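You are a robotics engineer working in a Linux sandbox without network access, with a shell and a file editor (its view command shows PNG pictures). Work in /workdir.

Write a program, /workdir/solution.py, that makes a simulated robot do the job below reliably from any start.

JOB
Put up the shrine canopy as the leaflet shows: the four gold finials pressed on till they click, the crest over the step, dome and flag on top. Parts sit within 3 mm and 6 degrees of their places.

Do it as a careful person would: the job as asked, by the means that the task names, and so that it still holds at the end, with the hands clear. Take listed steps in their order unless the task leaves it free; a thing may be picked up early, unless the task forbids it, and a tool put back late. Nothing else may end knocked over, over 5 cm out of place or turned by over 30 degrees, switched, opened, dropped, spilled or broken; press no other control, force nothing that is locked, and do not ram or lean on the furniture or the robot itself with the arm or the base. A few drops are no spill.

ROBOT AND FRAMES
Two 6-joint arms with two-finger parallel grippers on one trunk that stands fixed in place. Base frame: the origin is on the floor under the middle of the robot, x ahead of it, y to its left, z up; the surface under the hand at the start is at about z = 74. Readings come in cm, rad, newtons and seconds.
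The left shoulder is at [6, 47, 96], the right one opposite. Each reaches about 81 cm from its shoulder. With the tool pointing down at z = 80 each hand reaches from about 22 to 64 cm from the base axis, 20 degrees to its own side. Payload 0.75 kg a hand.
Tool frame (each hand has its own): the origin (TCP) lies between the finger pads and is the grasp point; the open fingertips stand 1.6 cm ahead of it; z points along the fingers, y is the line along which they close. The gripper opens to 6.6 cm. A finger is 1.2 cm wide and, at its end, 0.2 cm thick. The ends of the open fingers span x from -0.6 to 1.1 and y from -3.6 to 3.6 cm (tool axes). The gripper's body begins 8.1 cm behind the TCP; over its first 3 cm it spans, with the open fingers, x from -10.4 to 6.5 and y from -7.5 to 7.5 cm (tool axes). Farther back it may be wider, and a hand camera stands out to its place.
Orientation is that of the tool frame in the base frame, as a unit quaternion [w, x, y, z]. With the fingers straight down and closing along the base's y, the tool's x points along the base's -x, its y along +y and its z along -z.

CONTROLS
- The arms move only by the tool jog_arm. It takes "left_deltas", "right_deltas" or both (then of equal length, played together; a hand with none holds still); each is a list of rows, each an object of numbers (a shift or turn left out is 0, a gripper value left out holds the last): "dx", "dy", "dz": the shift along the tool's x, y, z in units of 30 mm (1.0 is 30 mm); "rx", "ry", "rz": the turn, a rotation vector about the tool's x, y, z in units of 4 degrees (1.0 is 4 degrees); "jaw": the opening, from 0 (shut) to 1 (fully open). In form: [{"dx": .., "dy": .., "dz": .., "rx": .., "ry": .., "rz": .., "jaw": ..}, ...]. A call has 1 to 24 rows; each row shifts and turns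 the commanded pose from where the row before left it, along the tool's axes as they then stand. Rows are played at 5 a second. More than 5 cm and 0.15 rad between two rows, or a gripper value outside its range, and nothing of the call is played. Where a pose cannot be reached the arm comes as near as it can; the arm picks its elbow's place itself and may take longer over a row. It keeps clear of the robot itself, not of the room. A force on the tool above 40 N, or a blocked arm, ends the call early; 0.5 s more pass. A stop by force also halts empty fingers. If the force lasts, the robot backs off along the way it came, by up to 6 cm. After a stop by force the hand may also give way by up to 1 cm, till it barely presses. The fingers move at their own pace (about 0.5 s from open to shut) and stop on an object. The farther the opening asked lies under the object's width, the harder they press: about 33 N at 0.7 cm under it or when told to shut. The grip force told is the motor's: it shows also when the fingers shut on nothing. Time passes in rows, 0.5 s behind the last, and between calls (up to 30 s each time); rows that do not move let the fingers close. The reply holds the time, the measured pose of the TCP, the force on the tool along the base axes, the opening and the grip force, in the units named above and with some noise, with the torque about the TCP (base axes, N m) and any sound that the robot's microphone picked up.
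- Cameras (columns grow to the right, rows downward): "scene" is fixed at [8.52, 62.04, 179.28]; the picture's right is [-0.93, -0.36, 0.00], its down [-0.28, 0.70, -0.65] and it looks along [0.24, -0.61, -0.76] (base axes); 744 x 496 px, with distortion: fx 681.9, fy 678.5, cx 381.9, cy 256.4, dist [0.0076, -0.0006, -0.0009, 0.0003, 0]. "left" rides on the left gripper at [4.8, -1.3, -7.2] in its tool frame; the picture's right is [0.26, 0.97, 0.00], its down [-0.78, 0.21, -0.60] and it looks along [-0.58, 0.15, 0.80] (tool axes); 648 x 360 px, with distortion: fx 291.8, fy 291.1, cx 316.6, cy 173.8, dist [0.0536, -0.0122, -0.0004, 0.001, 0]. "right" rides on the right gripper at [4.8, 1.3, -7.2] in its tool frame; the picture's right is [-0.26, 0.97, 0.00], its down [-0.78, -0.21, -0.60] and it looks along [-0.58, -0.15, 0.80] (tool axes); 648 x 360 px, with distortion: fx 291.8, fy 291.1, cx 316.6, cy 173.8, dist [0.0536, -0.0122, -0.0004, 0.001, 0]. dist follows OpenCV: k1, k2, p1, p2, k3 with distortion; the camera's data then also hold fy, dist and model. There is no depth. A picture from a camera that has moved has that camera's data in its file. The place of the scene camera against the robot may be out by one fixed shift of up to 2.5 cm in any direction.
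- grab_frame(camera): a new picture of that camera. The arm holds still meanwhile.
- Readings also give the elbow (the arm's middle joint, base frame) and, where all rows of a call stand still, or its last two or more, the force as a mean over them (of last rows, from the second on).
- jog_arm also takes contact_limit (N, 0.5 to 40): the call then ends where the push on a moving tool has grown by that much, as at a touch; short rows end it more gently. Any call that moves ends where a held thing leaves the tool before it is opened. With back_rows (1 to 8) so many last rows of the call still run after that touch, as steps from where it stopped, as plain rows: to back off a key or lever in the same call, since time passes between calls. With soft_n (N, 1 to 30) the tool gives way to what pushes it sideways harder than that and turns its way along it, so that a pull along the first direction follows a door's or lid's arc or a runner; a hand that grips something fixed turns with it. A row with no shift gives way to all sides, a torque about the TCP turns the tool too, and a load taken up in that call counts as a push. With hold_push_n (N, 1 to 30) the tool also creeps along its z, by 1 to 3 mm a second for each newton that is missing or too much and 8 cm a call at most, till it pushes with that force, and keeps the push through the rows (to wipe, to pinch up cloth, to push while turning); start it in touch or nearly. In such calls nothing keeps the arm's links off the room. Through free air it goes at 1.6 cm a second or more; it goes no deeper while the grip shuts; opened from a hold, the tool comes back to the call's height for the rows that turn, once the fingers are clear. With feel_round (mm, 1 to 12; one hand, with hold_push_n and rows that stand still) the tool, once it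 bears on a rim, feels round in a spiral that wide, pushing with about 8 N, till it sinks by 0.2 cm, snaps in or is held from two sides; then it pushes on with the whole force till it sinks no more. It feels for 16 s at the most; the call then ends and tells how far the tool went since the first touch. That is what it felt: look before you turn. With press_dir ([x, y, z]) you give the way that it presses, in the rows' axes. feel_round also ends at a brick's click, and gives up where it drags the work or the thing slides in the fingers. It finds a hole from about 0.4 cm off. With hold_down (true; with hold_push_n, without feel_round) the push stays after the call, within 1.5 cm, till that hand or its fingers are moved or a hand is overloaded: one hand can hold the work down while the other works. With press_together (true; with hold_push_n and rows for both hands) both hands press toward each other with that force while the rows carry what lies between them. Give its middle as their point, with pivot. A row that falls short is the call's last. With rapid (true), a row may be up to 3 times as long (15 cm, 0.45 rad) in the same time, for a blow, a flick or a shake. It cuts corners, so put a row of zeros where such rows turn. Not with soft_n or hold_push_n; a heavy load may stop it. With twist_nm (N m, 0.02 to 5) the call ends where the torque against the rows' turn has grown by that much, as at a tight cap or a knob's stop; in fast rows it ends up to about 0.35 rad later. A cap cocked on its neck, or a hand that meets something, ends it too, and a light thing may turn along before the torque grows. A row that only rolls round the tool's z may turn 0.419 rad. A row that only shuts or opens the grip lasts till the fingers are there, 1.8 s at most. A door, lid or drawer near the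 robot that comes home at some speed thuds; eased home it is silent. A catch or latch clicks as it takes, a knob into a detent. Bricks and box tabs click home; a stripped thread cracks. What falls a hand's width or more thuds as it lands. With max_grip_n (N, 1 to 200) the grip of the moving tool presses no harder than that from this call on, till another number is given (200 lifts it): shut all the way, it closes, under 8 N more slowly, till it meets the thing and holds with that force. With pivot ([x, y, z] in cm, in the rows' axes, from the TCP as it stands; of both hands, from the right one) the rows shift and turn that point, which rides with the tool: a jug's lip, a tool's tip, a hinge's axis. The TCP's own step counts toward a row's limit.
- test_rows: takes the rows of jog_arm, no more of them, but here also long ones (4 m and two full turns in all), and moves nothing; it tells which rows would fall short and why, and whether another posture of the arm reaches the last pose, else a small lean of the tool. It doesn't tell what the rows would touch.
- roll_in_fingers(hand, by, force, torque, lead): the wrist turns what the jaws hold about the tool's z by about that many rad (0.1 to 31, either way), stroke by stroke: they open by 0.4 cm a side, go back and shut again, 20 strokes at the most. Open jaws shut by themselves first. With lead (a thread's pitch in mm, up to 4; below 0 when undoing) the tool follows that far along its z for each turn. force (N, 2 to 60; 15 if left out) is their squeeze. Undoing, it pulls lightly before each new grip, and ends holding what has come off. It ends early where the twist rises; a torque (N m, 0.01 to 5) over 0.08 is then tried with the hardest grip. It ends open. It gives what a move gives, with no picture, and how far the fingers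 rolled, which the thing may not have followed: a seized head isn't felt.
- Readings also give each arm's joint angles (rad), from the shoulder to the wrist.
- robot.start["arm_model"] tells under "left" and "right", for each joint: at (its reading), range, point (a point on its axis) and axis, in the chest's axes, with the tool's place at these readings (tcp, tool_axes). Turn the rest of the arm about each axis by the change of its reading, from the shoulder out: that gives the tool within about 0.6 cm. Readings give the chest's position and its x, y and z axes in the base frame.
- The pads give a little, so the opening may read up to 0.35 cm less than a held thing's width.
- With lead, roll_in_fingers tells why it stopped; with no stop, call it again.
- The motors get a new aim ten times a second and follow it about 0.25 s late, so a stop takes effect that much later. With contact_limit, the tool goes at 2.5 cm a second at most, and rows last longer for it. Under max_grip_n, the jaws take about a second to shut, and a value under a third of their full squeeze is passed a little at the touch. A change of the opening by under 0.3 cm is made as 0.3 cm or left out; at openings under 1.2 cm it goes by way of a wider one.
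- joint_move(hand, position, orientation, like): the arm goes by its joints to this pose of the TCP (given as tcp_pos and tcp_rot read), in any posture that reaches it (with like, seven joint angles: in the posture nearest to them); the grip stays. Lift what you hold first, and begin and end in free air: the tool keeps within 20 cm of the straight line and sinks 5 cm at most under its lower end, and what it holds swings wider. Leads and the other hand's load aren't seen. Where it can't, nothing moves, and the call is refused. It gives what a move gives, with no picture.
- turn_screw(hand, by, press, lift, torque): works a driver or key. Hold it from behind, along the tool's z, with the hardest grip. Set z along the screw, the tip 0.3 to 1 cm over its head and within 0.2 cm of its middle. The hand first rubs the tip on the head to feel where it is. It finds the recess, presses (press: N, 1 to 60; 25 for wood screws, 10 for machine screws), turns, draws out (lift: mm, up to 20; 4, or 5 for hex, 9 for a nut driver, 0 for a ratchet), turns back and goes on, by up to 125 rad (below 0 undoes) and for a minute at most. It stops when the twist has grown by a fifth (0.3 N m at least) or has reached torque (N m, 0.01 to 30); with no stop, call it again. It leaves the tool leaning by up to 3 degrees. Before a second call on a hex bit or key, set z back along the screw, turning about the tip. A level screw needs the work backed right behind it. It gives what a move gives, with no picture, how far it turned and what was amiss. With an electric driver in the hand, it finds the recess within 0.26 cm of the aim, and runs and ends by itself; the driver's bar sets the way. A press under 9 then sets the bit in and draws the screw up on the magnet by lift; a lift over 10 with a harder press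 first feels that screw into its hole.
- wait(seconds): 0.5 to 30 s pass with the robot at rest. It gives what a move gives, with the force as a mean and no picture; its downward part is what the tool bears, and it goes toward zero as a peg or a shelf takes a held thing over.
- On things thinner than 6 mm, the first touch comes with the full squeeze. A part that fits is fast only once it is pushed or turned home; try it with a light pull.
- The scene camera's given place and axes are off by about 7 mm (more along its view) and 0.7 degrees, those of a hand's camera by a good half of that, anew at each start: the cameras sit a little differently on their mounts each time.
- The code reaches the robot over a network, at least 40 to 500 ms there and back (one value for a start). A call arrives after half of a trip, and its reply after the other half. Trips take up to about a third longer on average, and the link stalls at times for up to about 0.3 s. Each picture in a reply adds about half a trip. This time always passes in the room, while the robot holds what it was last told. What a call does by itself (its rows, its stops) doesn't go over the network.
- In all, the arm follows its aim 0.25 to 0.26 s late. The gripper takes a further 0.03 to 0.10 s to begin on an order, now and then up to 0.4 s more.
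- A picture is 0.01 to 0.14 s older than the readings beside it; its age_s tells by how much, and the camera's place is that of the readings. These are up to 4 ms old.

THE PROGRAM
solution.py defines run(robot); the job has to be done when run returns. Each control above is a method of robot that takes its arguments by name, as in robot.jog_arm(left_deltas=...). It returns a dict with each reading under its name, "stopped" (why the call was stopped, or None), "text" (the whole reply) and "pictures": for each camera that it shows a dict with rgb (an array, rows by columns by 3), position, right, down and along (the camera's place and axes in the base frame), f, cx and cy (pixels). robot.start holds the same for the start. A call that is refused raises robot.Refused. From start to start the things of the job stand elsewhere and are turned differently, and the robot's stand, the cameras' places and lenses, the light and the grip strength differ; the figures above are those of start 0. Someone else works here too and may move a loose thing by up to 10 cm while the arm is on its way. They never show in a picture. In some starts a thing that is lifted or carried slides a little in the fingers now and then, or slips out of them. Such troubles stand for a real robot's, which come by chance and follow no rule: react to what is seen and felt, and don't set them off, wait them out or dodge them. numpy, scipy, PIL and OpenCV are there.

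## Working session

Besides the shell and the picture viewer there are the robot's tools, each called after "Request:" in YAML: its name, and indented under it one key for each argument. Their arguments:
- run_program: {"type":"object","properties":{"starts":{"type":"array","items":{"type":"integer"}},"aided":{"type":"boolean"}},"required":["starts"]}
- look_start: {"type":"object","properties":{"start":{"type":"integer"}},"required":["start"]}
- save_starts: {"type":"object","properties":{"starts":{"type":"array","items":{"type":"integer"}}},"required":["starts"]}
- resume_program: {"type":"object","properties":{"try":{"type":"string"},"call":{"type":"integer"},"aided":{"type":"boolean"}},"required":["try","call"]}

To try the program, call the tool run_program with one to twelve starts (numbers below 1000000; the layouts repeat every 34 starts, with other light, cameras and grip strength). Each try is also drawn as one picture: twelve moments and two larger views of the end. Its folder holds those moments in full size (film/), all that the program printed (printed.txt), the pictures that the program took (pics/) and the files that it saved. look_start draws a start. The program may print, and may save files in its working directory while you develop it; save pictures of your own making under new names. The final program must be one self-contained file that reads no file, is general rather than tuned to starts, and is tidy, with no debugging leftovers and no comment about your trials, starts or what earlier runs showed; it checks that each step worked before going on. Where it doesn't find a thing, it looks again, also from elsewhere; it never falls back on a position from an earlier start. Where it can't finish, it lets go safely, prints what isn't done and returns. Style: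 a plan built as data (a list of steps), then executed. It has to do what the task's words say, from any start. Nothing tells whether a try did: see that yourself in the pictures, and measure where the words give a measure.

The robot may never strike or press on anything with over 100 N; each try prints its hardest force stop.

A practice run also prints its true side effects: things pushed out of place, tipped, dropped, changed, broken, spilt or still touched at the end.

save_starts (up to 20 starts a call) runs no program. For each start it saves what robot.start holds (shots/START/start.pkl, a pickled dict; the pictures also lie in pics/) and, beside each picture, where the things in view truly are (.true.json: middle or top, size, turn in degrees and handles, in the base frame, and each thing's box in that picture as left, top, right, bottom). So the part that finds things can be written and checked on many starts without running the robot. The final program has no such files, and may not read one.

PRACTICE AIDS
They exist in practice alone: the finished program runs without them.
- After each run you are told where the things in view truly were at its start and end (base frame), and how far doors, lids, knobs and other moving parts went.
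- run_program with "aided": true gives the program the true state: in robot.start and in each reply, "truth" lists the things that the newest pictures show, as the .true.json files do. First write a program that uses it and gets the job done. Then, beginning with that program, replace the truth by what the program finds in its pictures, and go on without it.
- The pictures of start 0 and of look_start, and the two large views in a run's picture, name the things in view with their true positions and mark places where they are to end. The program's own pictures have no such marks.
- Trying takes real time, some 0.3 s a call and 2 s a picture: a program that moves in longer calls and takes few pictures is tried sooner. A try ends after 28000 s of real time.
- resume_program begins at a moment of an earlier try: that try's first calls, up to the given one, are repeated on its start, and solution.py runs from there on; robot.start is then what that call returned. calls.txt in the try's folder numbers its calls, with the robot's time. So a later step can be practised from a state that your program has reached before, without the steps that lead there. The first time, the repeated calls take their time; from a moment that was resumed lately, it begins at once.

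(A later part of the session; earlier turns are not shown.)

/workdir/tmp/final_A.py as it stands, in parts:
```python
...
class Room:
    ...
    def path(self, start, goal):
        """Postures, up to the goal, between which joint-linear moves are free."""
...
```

View /workdir/tmp/m1.png

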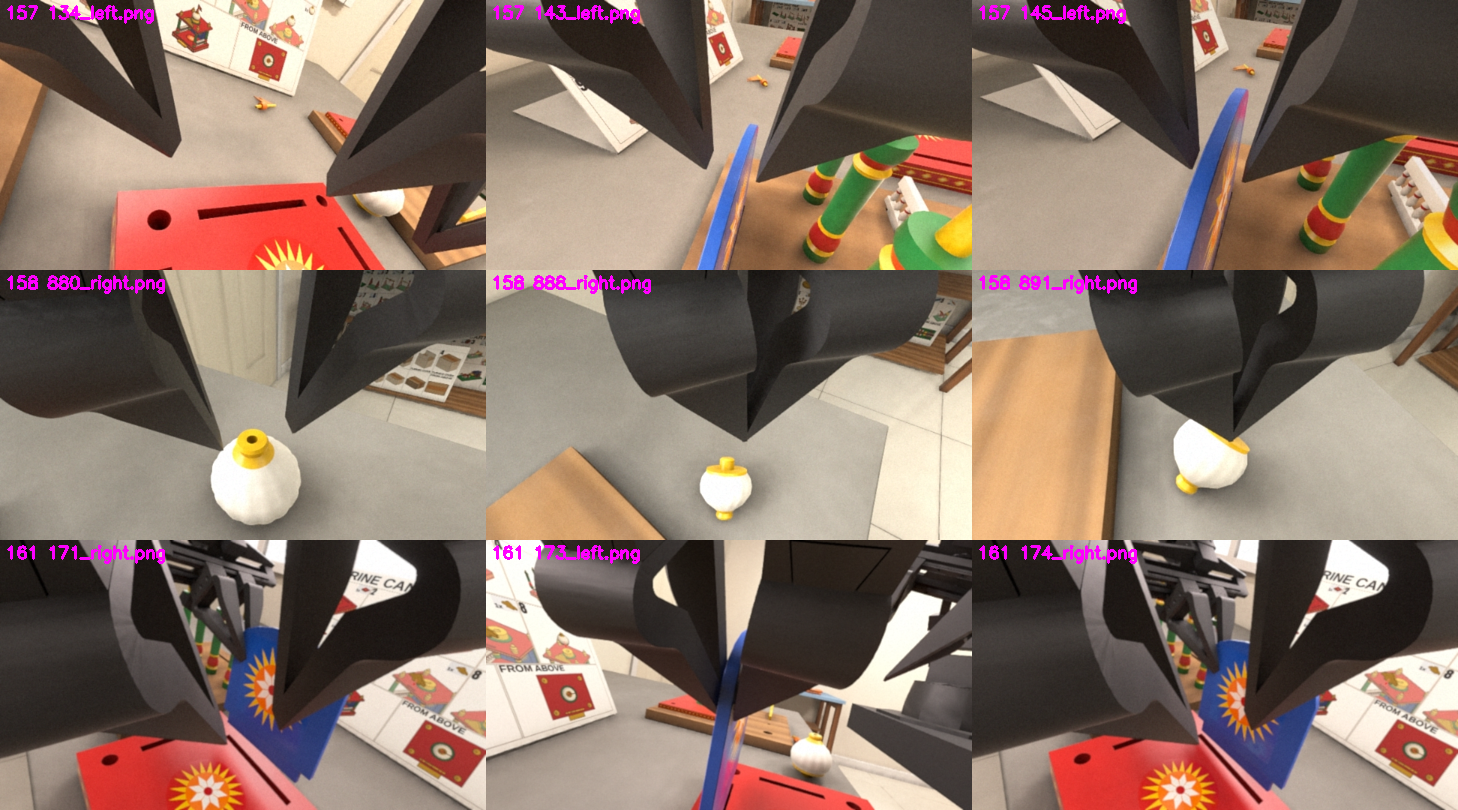

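Request:
run_program:
  starts: [191,192,195,163,164,165,166,167,168,169]

```text
start 191: the program ran to its end; ended at 1527 s after 1118 calls; force stops 0; side effects: none; picture: runs/046_start191/film.png
truly, at the start (base frame, cm): canopy plinth middle [46.2, -2.0, 75.4], turned -96.0 degrees; pillar middle [51.1, 34.6, 82.4], turned -90.0 degrees; pillar middle [51.1, 29.0, 82.4], turned -90.0 degrees; pillar middle [51.1, 23.4, 82.4], turned -90.0 degrees; pillar middle [51.1, 17.8, 82.4], turned -90.0 degrees; back screen middle [58.1, 26.2, 80.7], turned -90.0 degrees; side railing middle [43.6, 32.3, 77.2], turned -90.0 degrees; side railing middle [43.6, 20.3, 77.2], turned -90.0 degrees; canopy roof middle [50.6, -34.3, 77.7], turned -95.0 degrees; dome middle [41.3, -18.1, 77.1], turned -8.0 degrees; saffron flag middle [62.2, -11.9, 74.4], turned 25.0 degrees; crest middle [35.5, -39.6, 77.6], turned -95.0 degrees; gold finial middle [36.6, 34.7, 77.7], turned -90.0 degrees; gold finial middle [36.6, 29.1, 77.7], turned -90.0 degrees; gold finial middle [36.6, 23.5, 77.7], turned -90.0 degrees; gold finial middle [36.6, 17.9, 77.7], turned -90.0 degrees
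truly, at the end (base frame, cm): canopy plinth middle [34.6, 0.5, 75.4], turned -91.0 degrees; pillar middle [41.4, 7.7, 83.2], turned -135.0 degrees; pillar middle [41.3, -7.1, 83.2], turned -147.0 degrees; pillar middle [29.7, 7.9, 83.2], turned -122.0 degrees; back screen middle [41.3, 0.4, 81.5], turned -91.0 degrees; side railing middle [35.3, -7.0, 78.0], turned -1.0 degrees; side railing middle [35.6, 7.9, 78.0], turned 179.0 degrees; canopy roof middle [35.4, 0.5, 90.7], turned -91.0 degrees; dome middle [35.4, 0.5, 94.3], turned 12.0 degrees; saffron flag middle [35.5, -0.9, 99.4], turned -90.0 degrees; crest middle [28.6, 0.5, 91.6], turned -91.0 degrees; gold finial middle [41.4, 7.7, 91.7], turned -120.0 degrees; gold finial middle [29.7, 7.9, 91.9], turned -121.0 degrees; gold finial middle [29.4, -6.8, 91.9], turned -180.0 degrees; gold finial middle [41.3, -7.1, 91.7], turned 14.0 degrees; roof board middle [45.6, -33.9, 75.0], turned -95.0 degrees
crest: the crest does not go in
The shrine canopy is up.

start 192: the program ran to its end; ended at 1419 s after 1003 calls; force stops 0; side effects: none; picture: runs/046_start192/film.png
truly, at the start (base frame, cm): canopy plinth middle [51.3, -0.2, 75.4], turned -84.0 degrees; pillar middle [52.1, 40.7, 82.4], turned -86.0 degrees; pillar middle [52.5, 35.1, 82.4], turned -86.0 degrees; pillar middle [52.9, 29.5, 82.4], turned -86.0 degrees; pillar middle [53.3, 23.9, 82.4], turned -86.0 degrees; back screen middle [59.7, 32.8, 80.7], turned -86.0 degrees; side railing middle [44.8, 37.7, 77.2], turned -86.0 degrees; side railing middle [45.7, 25.8, 77.2], turned -86.0 degrees; canopy roof middle [52.9, -26.6, 77.7], turned -97.0 degrees; dome middle [43.8, -50.7, 77.1], turned -155.0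 degrees; saffron flag middle [32.2, -26.9, 74.4], turned -49.0 degrees; crest middle [37.7, -31.3, 77.6], turned -97.0 degrees; gold finial middle [37.6, 39.6, 77.7], turned -86.0 degrees; gold finial middle [38.0, 34.0, 77.7], turned -86.0 degrees; gold finial middle [38.4, 28.4, 77.7], turned -86.0 degrees; gold finial middle [38.9, 22.8, 77.7], turned -86.0 degrees
truly, at the end (base frame, cm): canopy plinth middle [36.7, 1.8, 75.4], turned -94.0 degrees; pillar middle [31.3, -5.3, 83.2], turned -125.0 degrees; pillar middle [32.1, 9.5, 83.2], turned -123.0 degrees; pillar middle [43.9, 8.8, 83.2], turned -123.0 degrees; back screen middle [43.5, 1.4, 81.5], turned -94.0 degrees; side railing middle [38.1, 9.2, 78.0], turned -4.0 degrees; side railing middle [37.1, -5.6, 78.0], turned 176.0 degrees; canopy roof middle [37.5, 1.7, 90.7], turned -93.0 degrees; dome middle [37.6, 1.7, 94.3], turned -59.0 degrees; saffron flag middle [37.5, 0.3, 99.5], turned -91.0 degrees; crest middle [30.7, 2.0, 91.6], turned -93.0 degrees; gold finial middle [32.1, 9.4, 91.7], turned -109.0 degrees; gold finial middle [31.3, -5.3, 91.7], turned -168.0 degrees; gold finial middle [42.9, -6.0, 91.7], turned 25.0 degrees; pillar board middle [48.6, 32.0, 75.3], turned -86.0 degrees; roof board middle [47.9, -26.0, 75.0], turned -97.0 degrees
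truly, parts that move: brown carton left wall turns from 90 (shut) to 0 (open) degrees: 2 at the start, 2 to 2 on the way, 2 at the end
left railing: the railing does not sit in its place
The shrine canopy is up.

start 195: the program ran to its end; ended at 1493 s after 994 calls; force stops 1, the hardest at 40 N; side effects: none; picture: runs/046_start195/film.png
truly, at the start (base frame, cm): canopy plinth middle [50.4, -18.8, 75.4], turned -121.0 degrees; pillar middle [51.5, 18.3, 82.4], turned -91.0 degrees; pillar middle [51.4, 12.7, 82.4], turned -91.0 degrees; pillar middle [51.3, 7.1, 82.4], turned -91.0 degrees; pillar middle [51.3, 1.5, 82.4], turned -91.0 degrees; back screen middle [58.4, 9.8, 80.7], turned -91.0 degrees; side railing middle [43.9, 16.0, 77.2], turned -91.0 degrees; side railing middle [43.8, 4.0, 77.2], turned -91.0 degrees; canopy roof middle [52.7, -49.5, 77.7], turned -93.0 degrees; dome middle [32.8, -31.0, 77.1], turned -169.0 degrees; saffron flag middle [32.8, -42.8, 75.2], turned 25.0 degrees; crest middle [37.9, -55.4, 77.6], turned -93.0 degrees; gold finial middle [37.0, 18.5, 77.7], turned -91.0 degrees; gold finial middle [36.9, 12.9, 77.7], turned -91.0 degrees; gold finial middle [36.8, 7.3, 77.7], turned -91.0 degrees; gold finial middle [36.8, 1.7, 77.7], turned -91.0 degrees
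truly, at the end (base frame, cm): canopy plinth middle [35.6, -13.6, 75.4], turned -91.0 degrees; pillar middle [30.8, -6.0, 83.2], turned -122.0 degrees; pillar middle [30.5, -20.8, 83.2], turned 151.0 degrees; pillar middle [42.3, -21.0, 83.2], turned -79.0 degrees; back screen middle [42.4, -13.6, 81.5], turned -91.0 degrees; side railing middle [36.7, -6.2, 78.0], turned 0.0 degrees; side railing middle [36.4, -21.0, 78.0], turned 178.0 degrees; canopy roof middle [36.6, -13.5, 90.7], turned -91.0 degrees; dome middle [36.7, -13.5, 94.3], turned -86.0 degrees; saffron flag middle [36.6, -14.9, 99.4], turned -90.0 degrees; crest middle [29.9, -13.3, 91.6], turned -91.0 degrees; gold finial middle [30.8, -6.0, 91.7], turned -152.0 degrees; gold finial middle [30.5, -20.8, 91.7], turned -124.0 degrees; gold finial middle [42.3, -21.0, 91.7], turned -119.0 degrees; gold finial middle [42.6, -6.2, 91.7], turned -63.0 degrees; roof board middle [47.7, -49.3, 75.0], turned -93.0 degrees
flag: stopped in row 4 (right hand): the force on the tool passed its limit at 40 N (the readings are from after the stop); the commanded pose is now the measured one
flag: the flag does not sit in its place
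The shrine canopy is up.

start 163: the program ran to its end; ended at 1502 s after 1009 calls; force stops 0; side effects: none; picture: runs/046_start163/film.png
truly, at the start (base frame, cm): canopy plinth middle [49.9, -25.6, 75.4], turned -91.0 degrees; pillar middle [52.6, 9.2, 82.4], turned -96.0 degrees; pillar middle [52.0, 3.7, 82.4], turned -96.0 degrees; pillar middle [51.4, -1.9, 82.4], turned -96.0 degrees; pillar middle [50.9, -7.5, 82.4], turned -96.0 degrees; back screen middle [58.7, 0.2, 80.7], turned -96.0 degrees; side railing middle [44.9, 7.6, 77.2], turned -96.0 degrees; side railing middle [43.6, -4.3, 77.2], turned -96.0 degrees; canopy roof middle [51.5, -54.4, 77.7], turned -69.0 degrees; dome middle [35.1, -29.2, 77.1], turned 110.0 degrees; saffron flag middle [32.9, -57.9, 78.1], turned 77.0 degrees; crest middle [40.3, -65.8, 77.6], turned -69.0 degrees; gold finial middle [38.2, 10.7, 77.7], turned -96.0 degrees; gold finial middle [37.6, 5.2, 77.7], turned -96.0 degrees; gold finial middle [37.0, -0.4, 77.7], turned -96.0 degrees; gold finial middle [36.4, -6.0, 77.7], turned -96.0 degrees
truly, at the end (base frame, cm): canopy plinth middle [35.5, -21.9, 75.4], turned -91.0 degrees; pillar middle [30.7, -14.4, 83.2], turned -121.0 degrees; pillar middle [30.4, -29.3, 83.2], turned 136.0 degrees; pillar middle [42.5, -14.7, 83.2], turned -60.0 degrees; pillar middle [42.1, -29.5, 83.2], turned -57.0 degrees; back screen middle [42.3, -22.0, 81.5], turned -92.0 degrees; side railing middle [36.6, -14.6, 78.0], turned 178.0 degrees; side railing middle [36.3, -29.3, 78.0], turned 179.0 degrees; canopy roof middle [36.4, -22.0, 90.7], turned -92.0 degrees; dome middle [42.9, -18.5, 92.5], turned 65.0 degrees; saffron flag middle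 [47.0, -22.3, 74.4], turned -9.0 degrees; crest middle [29.6, -21.8, 91.6], turned -92.0 degrees; gold finial middle [30.7, -14.4, 91.7], turned -76.0 degrees; gold finial middle [42.1, -29.5, 91.7], turned -117.0 degrees; gold finial middle [30.4, -29.3, 91.7], turned 179.0 degrees; roof board middle [46.8, -56.2, 75.0], turned -69.0 degrees
flag: the flag does not sit in its place
flag: stopped (right hand): the held thing left the tool; the commanded pose is now the measured one
flag: no hand can reach the flag
flag: no hand can reach the flag
flag: no hand can reach the flag
flag: no hand can reach the flag
flag: no hand can reach the flag
flag: no hand can reach the flag
Not done: flag, look the shrine over

start 164: the program did not end by itself; ended at 1171 s after 826 calls; force stops 0; side effects: makhar crest is still touched; picture: runs/046_start164/film.png
truly, at the start (base frame, cm): canopy plinth middle [46.1, -6.7, 75.4], turned -84.0 degrees; pillar middle [47.6, 29.0, 82.4], turned -92.0 degrees; pillar middle [47.4, 23.4, 82.4], turned -92.0 degrees; pillar middle [47.2, 17.8, 82.4], turned -92.0 degrees; pillar middle [47.1, 12.2, 82.4], turned -92.0 degrees; back screen middle [54.3, 20.4, 80.7], turned -92.0 degrees; side railing middle [40.0, 26.8, 77.2], turned -92.0 degrees; side railing middle [39.7, 14.8, 77.2], turned -92.0 degrees; canopy roof middle [48.9, -40.8, 77.7], turned -100.0 degrees; dome middle [42.4, -21.4, 77.1], turned 179.0 degrees; saffron flag middle [36.7, -13.9, 74.4], turned -2.0 degrees; crest middle [33.4, -44.8, 77.6], turned -100.0 degrees; gold finial middle [33.1, 29.4, 77.7], turned -92.0 degrees; gold finial middle [32.9, 23.8, 77.7], turned -92.0 degrees; gold finial middle [32.8, 18.2, 77.7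], turned -92.0 degrees; gold finial middle [32.6, 12.6, 77.7], turned -92.0 degrees
truly, at the end (base frame, cm): canopy plinth middle [32.3, -2.9, 75.4], turned -90.0 degrees; pillar middle [39.1, 4.5, 83.2], turned -151.0 degrees; pillar middle [27.2, -10.3, 83.2], turned -149.0 degrees; pillar middle [27.3, 4.6, 83.2], turned -105.0 degrees; side railing middle [33.2, -10.3, 78.0], turned 180.0 degrees; side railing middle [33.1, 4.6, 78.0], turned -180.0 degrees; canopy roof middle [33.1, -2.9, 90.7], turned -90.0 degrees; dome middle [35.9, -30.4, 77.9], turned -173.0 degrees; saffron flag middle [42.7, -55.7, 74.4], turned 104.0 degrees; crest middle [26.4, -3.0, 93.9], turned -90.0 degrees; gold finial middle [27.2, -10.3, 91.7], turned -1.0 degrees; gold finial middle [39.1, 4.5, 91.7], turned -105.0 degrees; gold finial middle [39.0, -10.3, 91.7], turned 14.0 degrees; gold finial middle [27.3, 4.6, 91.7], turned -165.0 degrees; pillar board middle [43.3, 20.7, 75.3], turned -92.0 degrees

start 165: the program ran to its end; ended at 2629 s after 1506 calls; force stops 0; side effects: none; picture: runs/046_start165/film.png
truly, at the start (base frame, cm): canopy plinth middle [55.6, -3.9, 75.4], turned -76.0 degrees; pillar middle [61.0, 33.9, 82.4], turned -90.0 degrees; pillar middle [61.0, 28.3, 82.4], turned -90.0 degrees; pillar middle [61.0, 22.7, 82.4], turned -90.0 degrees; pillar middle [61.0, 17.1, 82.4], turned -90.0 degrees; back screen middle [68.0, 25.5, 80.7], turned -90.0 degrees; side railing middle [53.5, 31.5, 77.2], turned -90.0 degrees; side railing middle [53.5, 19.5, 77.2], turned -90.0 degrees; canopy roof middle [64.5, -30.8, 77.7], turned -84.0 degrees; dome middle [39.9, -34.9, 77.1], turned -122.0 degrees; gold finial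 middle [46.5, 33.9, 77.7], turned -90.0 degrees; gold finial middle [46.5, 28.3, 77.7], turned -90.0 degrees; gold finial middle [46.5, 22.7, 77.7], turned -90.0 degrees; gold finial middle [46.5, 17.1, 77.7], turned -90.0 degrees; pillar board middle [57.0, 25.5, 75.3], turned -90.0 degrees; roof board middle [59.6, -31.3, 75.0], turned -84.0 degrees
truly, at the end (base frame, cm): canopy plinth middle [46.2, -0.6, 75.4], turned -92.0 degrees; pillar middle [53.2, 6.6, 83.2], turned -135.0 degrees; pillar middle [41.0, -7.9, 83.2], turned -134.0 degrees; pillar middle [41.4, 6.9, 83.2], turned -108.0 degrees; back screen middle [53.0, -0.7, 81.5], turned -91.0 degrees; side railing middle [47.0, -8.0, 78.0], turned 179.0 degrees; side railing middle [47.4, 6.9, 78.0], turned 178.0 degrees; canopy roof middle [47.1, -0.6, 90.7], turned -91.0 degrees; dome middle [47.0, -0.6, 94.3], turned -35.0 degrees; saffron flag middle [47.0, -2.0, 99.4], turned -89.0 degrees; crest middle [40.3, -0.5, 91.6], turned -92.0 degrees; gold finial middle [52.8, -8.2, 91.7], turned 44.0 degrees; gold finial middle [41.0, -7.9, 91.7], turned -4.0 degrees; gold finial middle [53.2, 6.6, 91.7], turned -15.0 degrees; gold finial middle [41.4, 6.9, 91.7], turned -152.0 degrees
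back left finial: the finial has moved
dome: stopped in row 6 (right hand): the held thing left the tool; the commanded pose is now the measured one
dome: the dome is nowhere to be seen
dome: the dome is nowhere to be seen
dome: the dome is nowhere to be seen
dome: the dome is not where it was
dome: the dome is not where it was
The shrine canopy is up.

start 166: the program ran to its end; ended at 1305 s after 923 calls; force stops 0; side effects: none; picture: runs/046_start166/film.png
truly, at the start (base frame, cm): canopy plinth middle [49.6, 2.0, 75.4], turned -96.0 degrees; pillar middle [50.1, 41.5, 82.4], turned -78.0 degrees; pillar middle [51.3, 36.0, 82.4], turned -78.0 degrees; pillar middle [52.5, 30.5, 82.4], turned -78.0 degrees; pillar middle [53.6, 25.0, 82.4], turned -78.0 degrees; back screen middle [58.7, 34.7, 80.7], turned -78.0 degrees; side railing middle [43.3, 37.5, 77.2], turned -78.0 degrees; side railing middle [45.8, 25.8, 77.2], turned -78.0 degrees; canopy roof middle [52.0, -26.5, 77.7], turned -90.0 degrees; dome middle [42.2, -45.9, 77.1], turned -162.0 degrees; saffron flag middle [29.4, -36.9, 74.4], turned -152.0 degrees; crest middle [37.5, -33.1, 77.6], turned -90.0 degrees; gold finial middle [35.9, 38.4, 77.7], turned -78.0 degrees; gold finial middle [37.1, 32.9, 77.7], turned -78.0 degrees; gold finial middle [38.3, 27.5, 77.7], turned -78.0 degrees; gold finial middle [39.5, 22.0, 77.7], turned -78.0 degrees
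truly, at the end (base frame, cm): canopy plinth middle [35.8, 0.4, 75.4], turned -87.0 degrees; pillar middle [42.9, -6.7, 83.2], turned -147.0 degrees; back screen middle [42.6, 0.8, 81.5], turned -87.0 degrees; side railing middle [37.1, -6.9, 78.0], turned -176.0 degrees; canopy roof middle [36.6, 0.4, 90.7], turned -87.0 degrees; dome middle [36.5, 0.4, 94.3], turned -137.0 degrees; saffron flag middle [36.6, -1.0, 99.4], turned -87.0 degrees; crest middle [29.8, 0.0, 91.6], turned -87.0 degrees; gold finial middle [42.9, -6.7, 91.7], turned 96.0 degrees; gold finial middle [42.2, 8.2, 91.7], turned -117.0 degrees; gold finial middle [31.1, -7.3, 91.7], turned -72.0 degrees; pillar board middle [47.9, 32.4, 75.3], turned -78.0 degrees; roof board middle [46.9, -26.5, 75.0], turned -90.0 degrees
The shrine canopy is up.

start 167: the program ran to its end; ended at 1862 s after 1308 calls; force stops 0; side effects: none; picture: runs/046_start167/film.png
truly, at the start (base frame, cm): canopy plinth middle [47.5, -14.9, 75.4], turned -87.0 degrees; pillar middle [50.7, 26.5, 82.4], turned -83.0 degrees; pillar middle [51.5, 20.9, 82.4], turned -83.0 degrees; pillar middle [52.2, 15.4, 82.4], turned -83.0 degrees; pillar middle [52.9, 9.8, 82.4], turned -83.0 degrees; back screen middle [58.8, 19.0, 80.7], turned -83.0 degrees; side railing middle [43.6, 23.1, 77.2], turned -83.0 degrees; side railing middle [45.1, 11.2, 77.2], turned -83.0 degrees; canopy roof middle [54.0, -42.6, 77.7], turned -97.0 degrees; dome middle [30.8, -22.6, 77.1], turned 126.0 degrees; saffron flag middle [27.1, -42.0, 74.4], turned 101.0 degrees; crest middle [38.8, -47.4, 77.6], turned -97.0 degrees; gold finial middle [36.4, 24.6, 77.7], turned -83.0 degrees; gold finial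 middle [37.1, 19.1, 77.7], turned -83.0 degrees; gold finial middle [37.8, 13.5, 77.7], turned -83.0 degrees; gold finial middle [38.5, 8.0, 77.7], turned -83.0 degrees
truly, at the end (base frame, cm): canopy plinth middle [37.0, -7.5, 75.4], turned -89.0 degrees; pillar middle [43.9, -14.7, 83.2], turned -68.0 degrees; pillar middle [43.6, 0.1, 83.2], turned -116.0 degrees; pillar middle [32.2, -15.0, 83.2], turned 62.0 degrees; pillar middle [52.9, 9.8, 82.4], turned -83.0 degrees; back screen middle [43.7, -7.3, 81.5], turned -89.0 degrees; side railing middle [37.5, -14.9, 79.0], turned -178.0 degrees; side railing middle [37.7, -0.1, 78.0], turned 1.0 degrees; canopy roof middle [54.0, -42.6, 77.7], turned -97.0 degrees; dome middle [40.6, -32.9, 77.9], turned 92.0 degrees; saffron flag middle [27.1, -42.0, 74.4], turned 101.0 degrees; crest middle [38.8, -47.4, 77.6], turned -97.0 degrees; gold finial middle [36.4, 24.6, 77.7], turned -83.0 degrees; gold finial middle [37.1, 19.1, 77.7], turned -83.0 degrees; gold finial middle [37.8, 13.5, 77.7], turned -83.0 degrees; gold finial middle [38.5, 8.0, 77.7], turned -83.0 degrees
front right pillar: the pillar does not go in
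front right pillar: the pillar does not go in
front right pillar: the pillar does not go in
front right pillar: the pillar does not go in
front right pillar: the right arm cannot follow a straight line there
front right pillar: the pillar does not go in
front right pillar: the right arm cannot follow a straight line there
front left pillar: no hand can take the pillar
front left pillar: no hand can take the pillar
front left pillar: no hand can take the pillar
front left pillar: no hand can take the pillar
front left pillar: no hand can take the pillar
front left pillar: no hand can take the pillar
front left pillar: no hand can take the pillar
front left pillar: no hand can take the pillar
Not done: front left pillar, see that the screen is still upright, roof, back right finial, press the back right finial home, front right finial, press the front right finial home, back left finial, press the back left finial home, front left finial, press the front left finial home, crest, dome, flag, look the shrine over

start 168: the program ran to its end; ended at 1654 s after 1059 calls; force stops 0; side effects: none; picture: runs/046_start168/film.png
truly, at the start (base frame, cm): canopy plinth middle [55.6, -11.7, 75.4], turned -98.0 degrees; pillar middle [55.4, 25.0, 82.4], turned -82.0 degrees; pillar middle [56.1, 19.5, 82.4], turned -82.0 degrees; pillar middle [56.9, 13.9, 82.4], turned -82.0 degrees; pillar middle [57.7, 8.4, 82.4], turned -82.0 degrees; back screen middle [63.5, 17.7, 80.7], turned -82.0 degrees; side railing middle [48.3, 21.6, 77.2], turned -82.0 degrees; side railing middle [49.9, 9.7, 77.2], turned -82.0 degrees; canopy roof middle [53.7, -45.7, 77.7], turned -95.0 degrees; dome middle [37.0, -8.0, 77.1], turned 162.0 degrees; saffron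 flag middle [56.0, -26.3, 74.4], turned -105.0 degrees; crest middle [38.7, -51.1, 77.6], turned -95.0 degrees; gold finial middle [41.0, 23.0, 77.7], turned -82.0 degrees; gold finial middle [41.8, 17.5, 77.7], turned -82.0 degrees; gold finial middle [42.6, 11.9, 77.7], turned -82.0 degrees; gold finial middle [43.3, 6.4, 77.7], turned -82.0 degrees
truly, at the end (base frame, cm): canopy plinth middle [38.7, -9.4, 75.4], turned -89.0 degrees; pillar middle [45.6, -16.7, 83.2], turned -119.0 degrees; pillar middle [45.4, -2.0, 83.2], turned -119.0 degrees; pillar middle [33.7, -17.0, 83.2], turned -74.0 degrees; pillar middle [33.5, -2.1, 83.2], turned -105.0 degrees; back screen middle [45.5, -9.4, 81.5], turned -89.0 degrees; side railing middle [39.7, -16.8, 78.0], turned -179.0 degrees; side railing middle [39.5, -2.0, 78.0], turned 1.0 degrees; canopy roof middle [39.5, -9.5, 90.7], turned -89.0 degrees; dome middle [39.6, -9.5, 94.3], turned 157.0 degrees; saffron flag middle [39.5, -10.9, 99.4], turned -92.0 degrees; crest middle [32.7, -9.7, 91.6], turned -89.0 degrees; gold finial middle [33.7, -17.0, 91.7], turned -90.0 degrees; gold finial middle [45.6, -16.8, 91.7], turned -118.0 degrees; gold finial middle [33.5, -2.1, 91.7], turned -104.0 degrees; gold finial middle [45.4, -2.0, 91.7], turned -43.0 degrees
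The shrine canopy is up.

start 169: the program ran to its end; ended at 1416 s after 929 calls; force stops 0; side effects: none; picture: runs/046_start169/film.png
truly, at the start (base frame, cm): canopy plinth middle [51.1, -0.5, 75.4], turned -84.0 degrees; pillar middle [52.0, 33.8, 82.4], turned -93.0 degrees; pillar middle [51.8, 28.2, 82.4], turned -93.0 degrees; pillar middle [51.5, 22.6, 82.4], turned -93.0 degrees; pillar middle [51.2, 17.0, 82.4], turned -93.0 degrees; back screen middle [58.6, 25.1, 80.7], turned -93.0 degrees; side railing middle [44.4, 31.8, 77.2], turned -93.0 degrees; side railing middle [43.8, 19.8, 77.2], turned -93.0 degrees; canopy roof middle [52.0, -31.5, 77.7], turned -90.0 degrees; dome middle [33.7, -11.1, 76.5], turned 158.0 degrees; saffron flag middle [36.7, -53.9, 74.4], turned 30.0 degrees; crest middle [37.5, -38.1, 77.6], turned -90.0 degrees; gold finial middle [37.5, 34.5, 77.7], turned -93.0 degrees; gold finial middle [37.3, 28.9, 77.7], turned -93.0 degrees; gold finial middle [37.0, 23.3, 77.7], turned -93.0 degrees; gold finial middle [36.7, 17.7, 77.7], turned -93.0 degrees
truly, at the end (base frame, cm): canopy plinth middle [35.6, 0.2, 75.4], turned -90.0 degrees; pillar middle [42.4, -7.2, 83.2], turned -145.0 degrees; pillar middle [30.6, -7.2, 83.2], turned -118.0 degrees; pillar middle [30.6, 7.6, 83.2], turned -120.0 degrees; back screen middle [42.4, 0.2, 81.5], turned -90.0 degrees; side railing middle [36.5, 7.6, 78.0], turned 180.0 degrees; canopy roof middle [36.4, 0.2, 90.7], turned -90.0 degrees; dome middle [36.5, 0.2, 94.3], turned 127.0 degrees; saffron flag middle [36.5, -1.1, 99.4], turned -88.0 degrees; crest middle [29.6, 0.2, 91.6], turned -90.0 degrees; gold finial middle [42.4,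 -7.2, 91.7], turned -30.0 degrees; gold finial middle [42.4, 7.6, 91.7], turned -120.0 degrees; gold finial middle [30.6, 7.6, 91.7], turned -117.0 degrees; gold finial middle [30.6, -7.2, 91.7], turned -73.0 degrees; roof board middle [47.0, -31.5, 75.0], turned -90.0 degrees; pillar board middle [47.5, 25.7, 75.3], turned -93.0 degrees
get the dome out of the way: stopped in row 7 (left hand): the held thing left the tool; the commanded pose is now the measured one
The shrine canopy is up.
```

View /workdir/runs/046_start164/film.png

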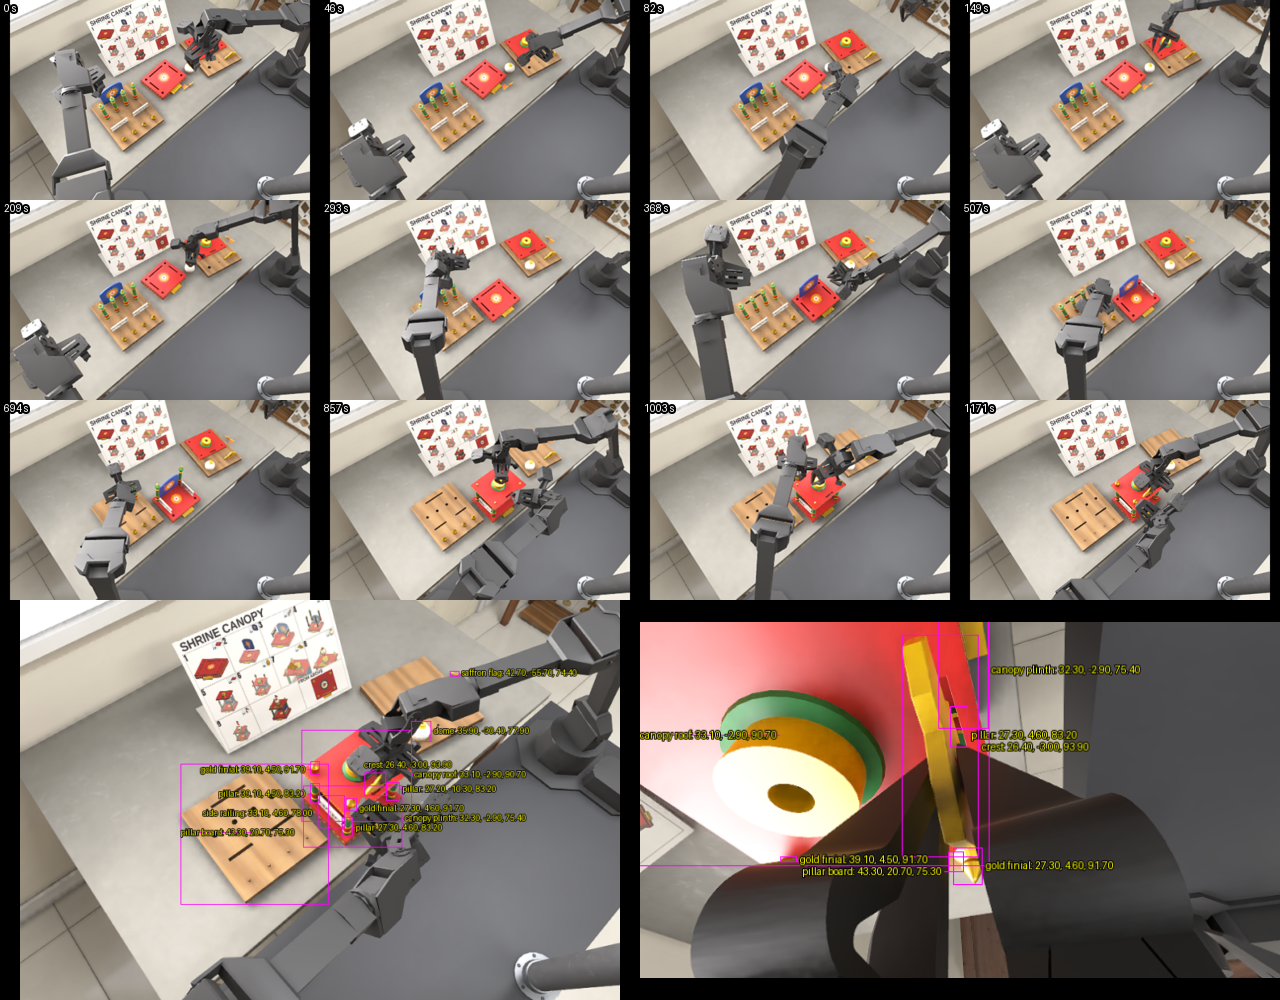

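```bash
cd /workdir && cat > tmp/pm.py <<'E'
"""pm.py rundir from to [step] : montage of the program's own pictures (upright)"""
import sys,cv2,glob,numpy as np,os
r,a,b=sys.argv[1],int(sys.argv[2]),int(sys.argv[3]); st=int(sys.argv[4]) if len(sys.argv)>4 else 1
side=sys.argv[5] if len(sys.argv)>5 else ''
n=lambda p:int(os.path.basename(p).split('_')[0])
f=[p for p in sorted(glob.glob(f'runs/{r}/pics/*{side}.png'),key=n) if a<=n(p)<=b and 'scene' not in p][::st][:20]
ims=[]
for p in f:
    im=cv2.resize(cv2.imread(p)[::-1,::-1],(432,240),interpolation=cv2.INTER_AREA).copy(); cv2.putText(im,os.path.basename(p)[:-4],(5,18),0,.55,(255,0,255),2); ims.append(im)
while len(ims)%4: ims.append(0*ims[0])
cv2.imwrite('tmp/m1.png',np.vstack([np.hstack(ims[i:i+4]) for i in range(0,len(ims),4)])); print(len(f),[os.path.basename(p)[:-4] for p in f])
E
ls runs/046_start191/pics | grep png | sort -n | tr '\n' ' ' | sed 's/.png//g;s/_left/L/g;s/_right/R/g' | cut -c1-3000 | rev | cut -c1-1100 | rev; ls runs/046_start191/film
```

```text
00_0s.png
01_57s.png
02_100s.png
03_192s.png
04_268s.png
05_370s.png
06_509s.png
07_698s.png
08_908s.png
09_1145s.png
10_1343s.png
11_1527s.pngbash: rev: command not found
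bash: rev: command not found
```

```bash
cd /workdir && ls runs/046_start191/pics | grep png | sort -n | tail -130 | tr '\n' ' ' | sed 's/.png//g;s/_left/L/g;s/_right/R/g'; python3 tmp/pm.py 046_start191 900 1090 3 left
```

```text
865L 867R 868L 873R 874L 876R 877L 879R 880L 883R 884L 888R 889L 891R 892L 894R 895L 898R 899L 903R 904L 906R 907L 910R 911L 914R 915L 919R 920L 922R 923L 925R 926L 928R 929L 931R 932L 936R 937L 939R 940L 943R 944L 946R 947L 949R 950L 952R 953L 956R 957L 961R 962L 964R 965L 967R 968L 970R 971L 974R 975L 978R 979L 982R 983L 985R 986L 994R 998R 999L 1001R 1002L 1007R 1008L 1010R 1011L 1013R 1014L 1016R 1017L 1019R 1020L 1022R 1023L 1027R 1028L 1034L 1037L 1045R 1049R 1055R 1060R 1064R 1065L 1067R 1068L 1073R 1074L 1076R 1077L 1079R 1080L 1084R 1085L 1093R 1096R 1102R 1107R 1110L 1115L 1117L 1122R 1123L 1129L 1133L 1134R 1136L 1137R 1142L 1143R 1145L 1146R 1148L 1149R 1153L 1154R 1160L 1164L 1167L 1173R 14 ['904_left', '915_left', '926_left', '937_left', '947_left', '957_left', '968_left', '979_left', '999_left', '1011_left', '1020_left', '1034_left', '1068_left', '1080_left']
```

View /workdir/tmp/m1.png

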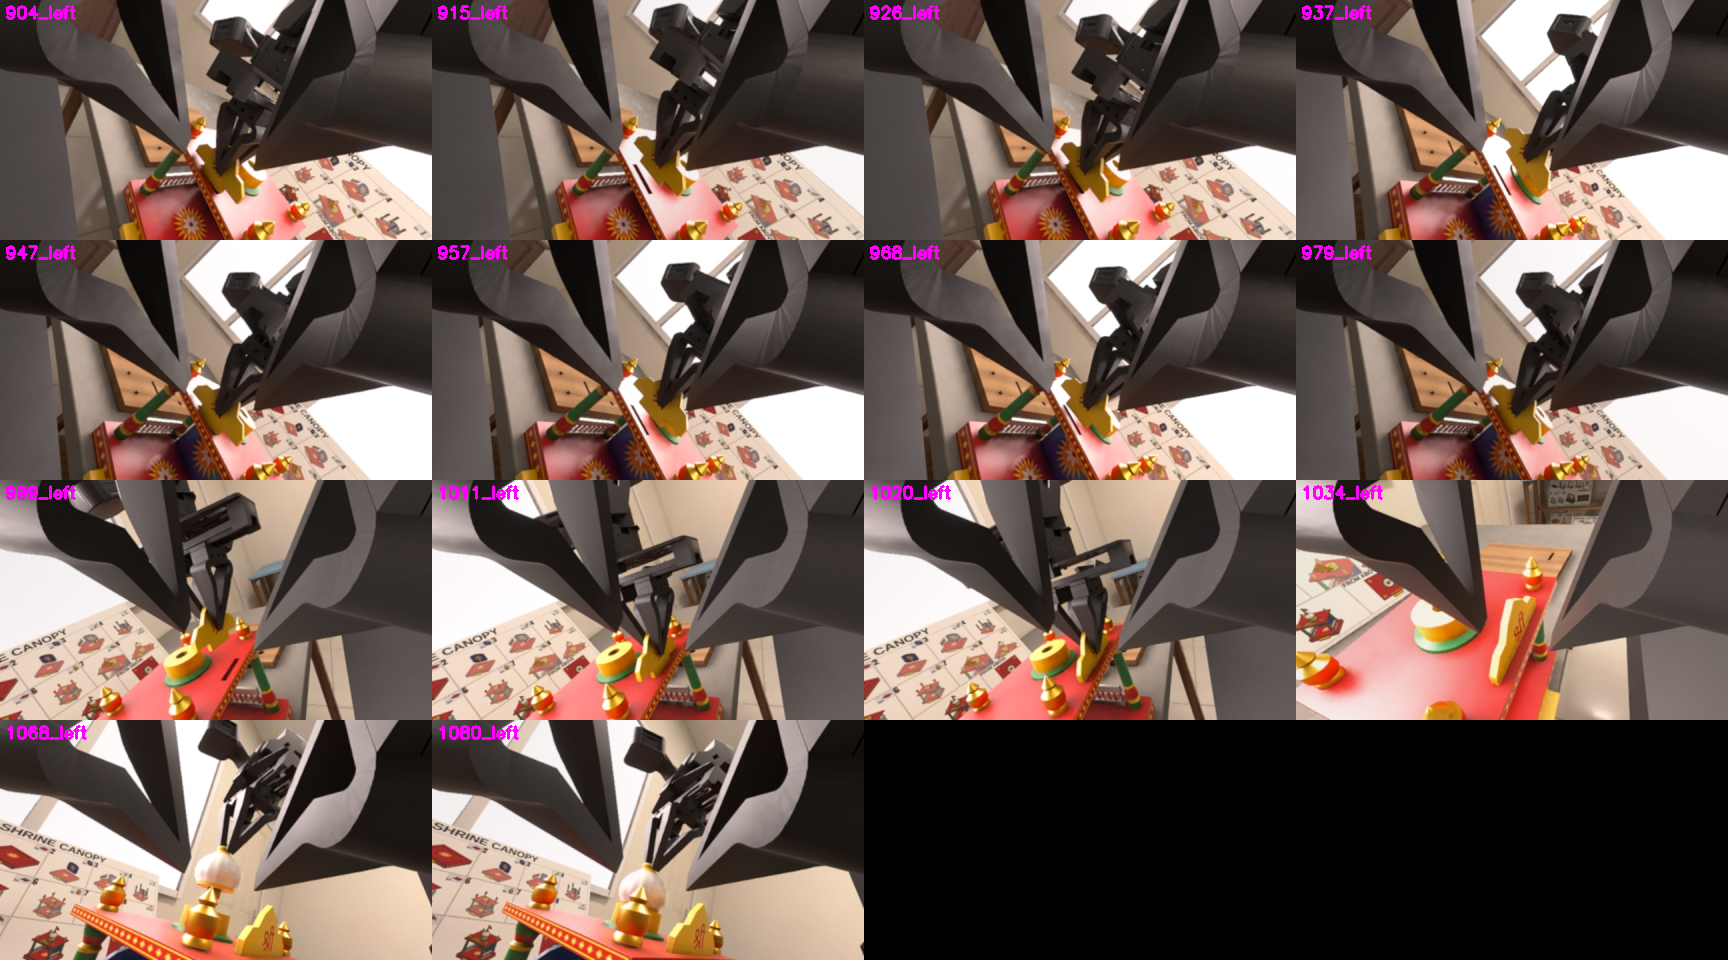

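```bash
cd /workdir && ls runs/046_start191/pics | grep png | sort -n | awk -F_ '$1>630 && $1<870' | tr '\n' ' ' | sed 's/.png//g;s/_left/L/g;s/_right/R/g'; python3 tmp/pm.py 046_start191 735 868 3; awk '$1>=600 && $1<=830 {printf "%s:%s%s ", $1, int($2), substr($4,1,2)}' runs/046_start191/calls.txt
```

```text
632L 637L 644L 647L 648R 650L 651R 655L 656R 658L 659R 664L 665R 673L 677L 685L 689L 692L 693R 695L 696R 700L 701R 703L 704R 710L 711R 720L 722L 727L 731L 737L 738R 740L 741R 745L 746R 748L 749R 756L 757R 766L 769L 774L 778L 782L 783R 785L 786R 791L 792R 795L 796R 802L 803R 809R 813R 818R 822R 827R 828L 832R 833L 837R 838L 840R 841L 843R 844L 847R 848L 853R 854L 856R 857L 859R 860L 864R 865L 867R 868L 17 ['737_left', '741_right', '748_left', '757_right', '774_left', '783_right', '791_left', '796_right', '809_right', '822_right', '832_right', '838_left', '843_right', '848_left', '856_right', '860_left', '867_right']
600:824gr 601:826jo 602:826gr 603:826gr 604:828jo 605:829jo 606:830jo 607:830gr 608:831gr 609:832jo 610:832gr 611:832gr 612:836jo 613:837jo 614:838jo 615:840jo 616:840gr 617:840gr 618:843jo 619:844wa 620:845jo 621:850jo 622:851jo 623:852jo 624:854wa 625:854gr 626:856jo 627:857jo 628:858jo 629:858gr 630:859jo 631:860jo 632:861jo 633:862jo 634:864jo 635:866jo 636:866gr 637:868jo 638:872jo 639:873wa 640:873gr 641:876jo 642:877wa 643:877gr 644:877gr 645:879jo 646:879gr 647:879gr 648:880jo 649:881jo 650:883jo 651:883gr 652:883gr 653:885jo 654:885gr 655:885gr 656:888jo 657:891jo 658:892jo 659:893jo 660:895jo 661:896gr 662:896gr 663:898jo 664:899wa 665:900jo 666:902jo 667:907jo 668:908jo 669:909wa 670:910gr 671:911jo 672:911gr 673:913jo 674:914jo 675:916jo 676:918jo 677:918gr 678:920jo 679:921jo 680:922wa 681:922gr 682:924jo 683:929jo 684:934jo 685:935jo 686:936wa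 687:936gr 688:937gr 689:938jo 690:938gr 691:939gr 692:940jo 693:941jo 694:943jo 695:943gr 696:943gr 697:944jo 698:944gr 699:945gr 700:948jo 701:951jo 702:952jo 703:953jo 704:955jo 705:955gr 706:956gr 707:961jo 708:966jo 709:967jo 710:968wa 711:969jo 712:971jo 713:973jo 714:974wa 715:974gr 716:975jo 717:977jo 718:977gr 719:978jo 720:980jo 721:981jo 722:983jo 723:983gr 724:985jo 725:986jo 726:987wa 727:987gr 728:994jo 729:997jo 730:998wa 731:998gr 732:998gr 733:1000jo 734:1000gr 735:1000gr 736:1001jo 737:1003jo 738:1004jo 739:1005jo 740:1005gr 741:1006gr 742:1007jo 743:1007gr 744:1008gr 745:1011jo 746:1014jo 747:1015jo 748:1016jo 749:1019jo 750:1019gr 751:1019gr 752:1021jo 753:1022wa 754:1024jo 755:1029jo 756:1030wa 757:1030gr 758:1032jo 759:1033jo 760:1034jo 761:1034gr 762:1035jo 763:1037jo 764:1038jo 765:1040jo 766:1040gr 767:1046jo 768:1047jo 769:1048wa 770:1048gr 771:1052jo 772:1053jo 773:1055jo 774:1056wa 775:1056gr 776:1056gr 777:1058jo 778:1059jo 779:1059gr 780:1059gr 781:1061jo 782:1062jo 783:1064jo 784:1064gr 785:1064gr 786:1065jo 787:1065gr 788:1066gr 789:1069jo 790:1069gr 791:1070gr 792:1078jo 793:1106jo 794:1115gr 795:1144gr 796:1146jo 797:1147jo 798:1148jo 799:1148gr 800:1148gr 801:1150jo 802:1150gr 803:1151gr 804:1154jo 805:1154gr 806:1155gr 807:1157jo 808:1163jo 809:1164wa 810:1165gr 811:1165gr 812:1167jo 813:1167gr 814:1167gr 815:1169jo 816:1170jo 817:1171jo 818:1173jo 819:1173gr 820:1173gr 821:1174jo 822:1174gr 823:1174gr 824:1178jo 825:1178gr 826:1179gr 827:1181jo 828:1183jo 829:1183gr 830:1183gr 
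```

View /workdir/tmp/m1.png

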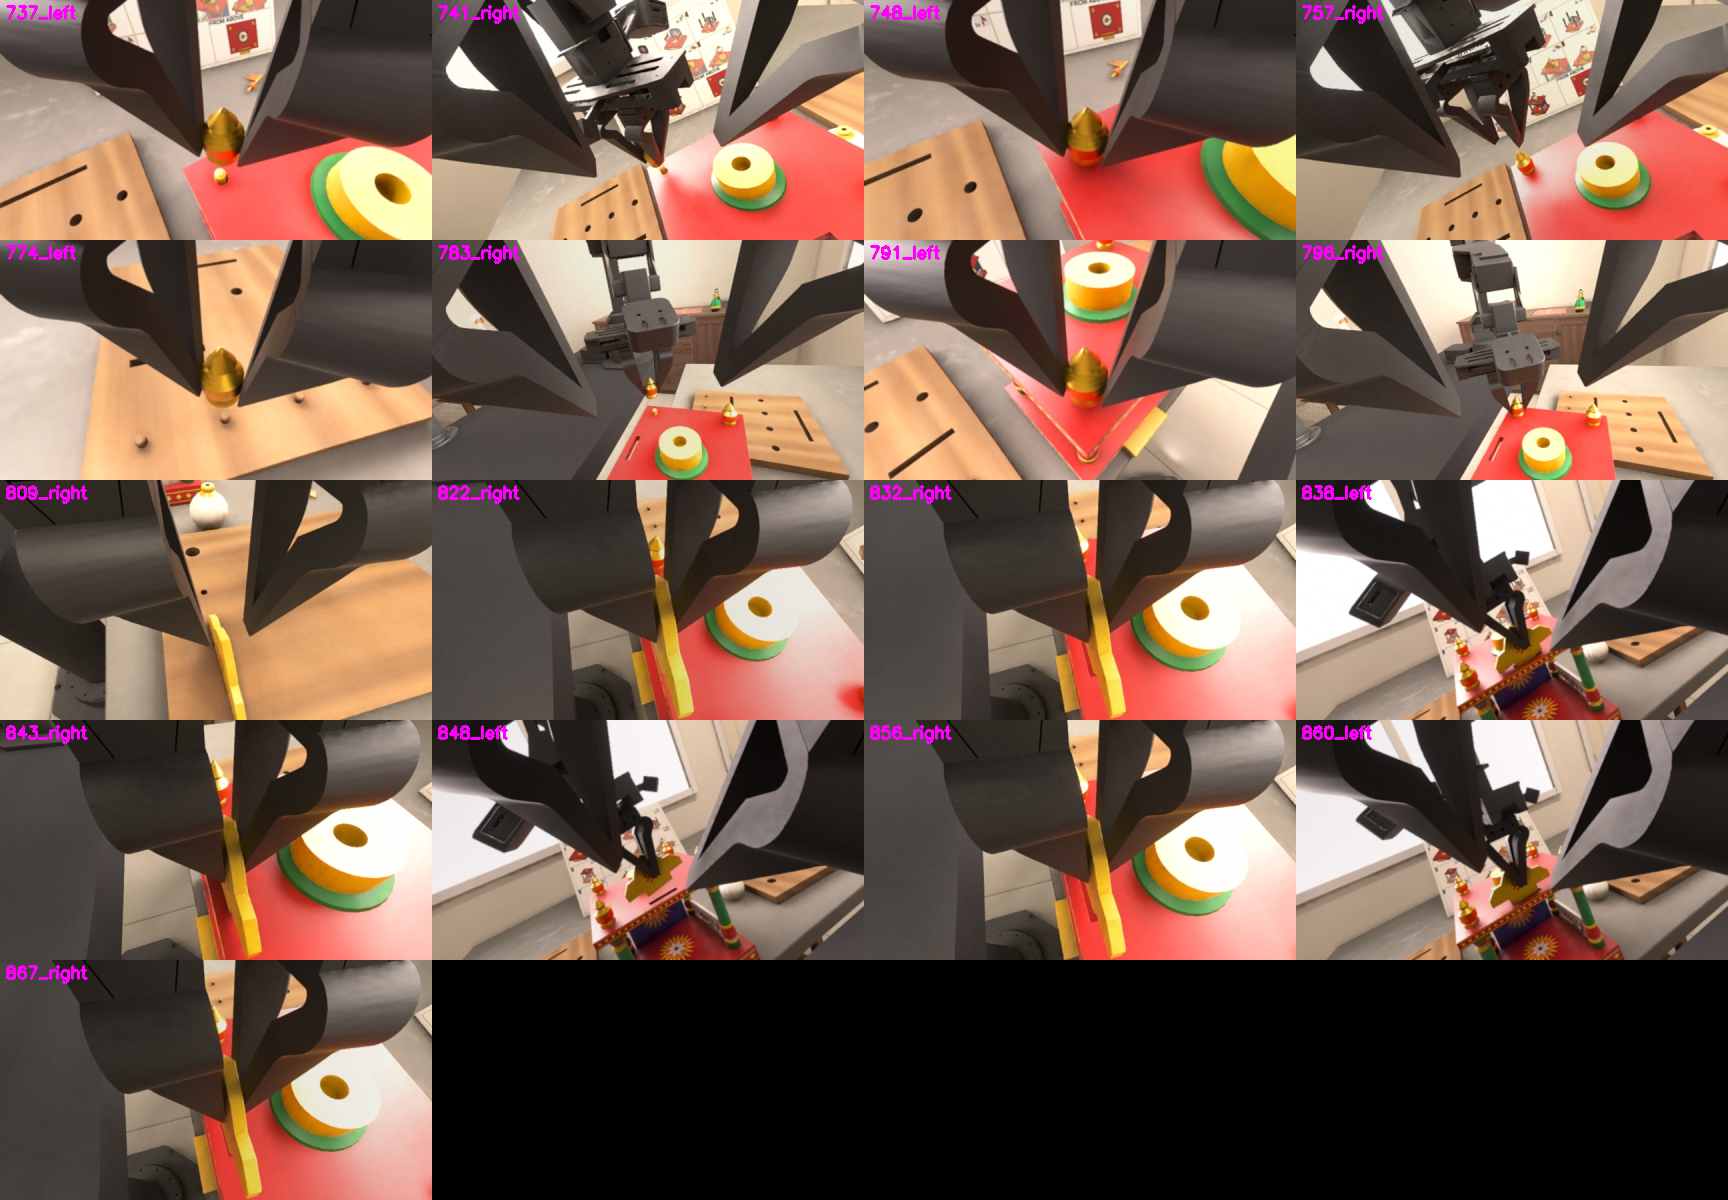

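```bash
cd /workdir && python3 tmp/pm.py 046_start167 440 700 6 && cp tmp/m1.png tmp/m2.png && ls runs/046_start163/pics | grep png | sort -n | tail -70 | tr '\n' ' ' | sed 's/.png//g;s/_left/L/g;s/_right/R/g'
```

```text
16 ['445_left', '459_right', '468_right', '494_left', '507_right', '527_left', '548_right', '564_right', '578_right', '593_right', '609_right', '624_right', '638_right', '665_left', '681_left', '695_left']
857L 859R 860L 862R 863L 865R 866L 868R 869L 871R 872L 876R 877L 884R 887R 891R 893R 899R 903R 908R 909L 911R 912L 916R 917L 920R 921L 925R 926L 935R 937R 942R 947R 952R 953L 955R 956L 961R 962L 964R 965L 970R 971L 979R 982R 986R 988R 993R 996R 1000R 1004R 1008R 1012R 1016R 1019R 1023R 1026R 1029R 1032R 1036R 1039R 1042R 1045R 1048R 1051R 1054R 1057R 1061R 1064R 1067R 
```

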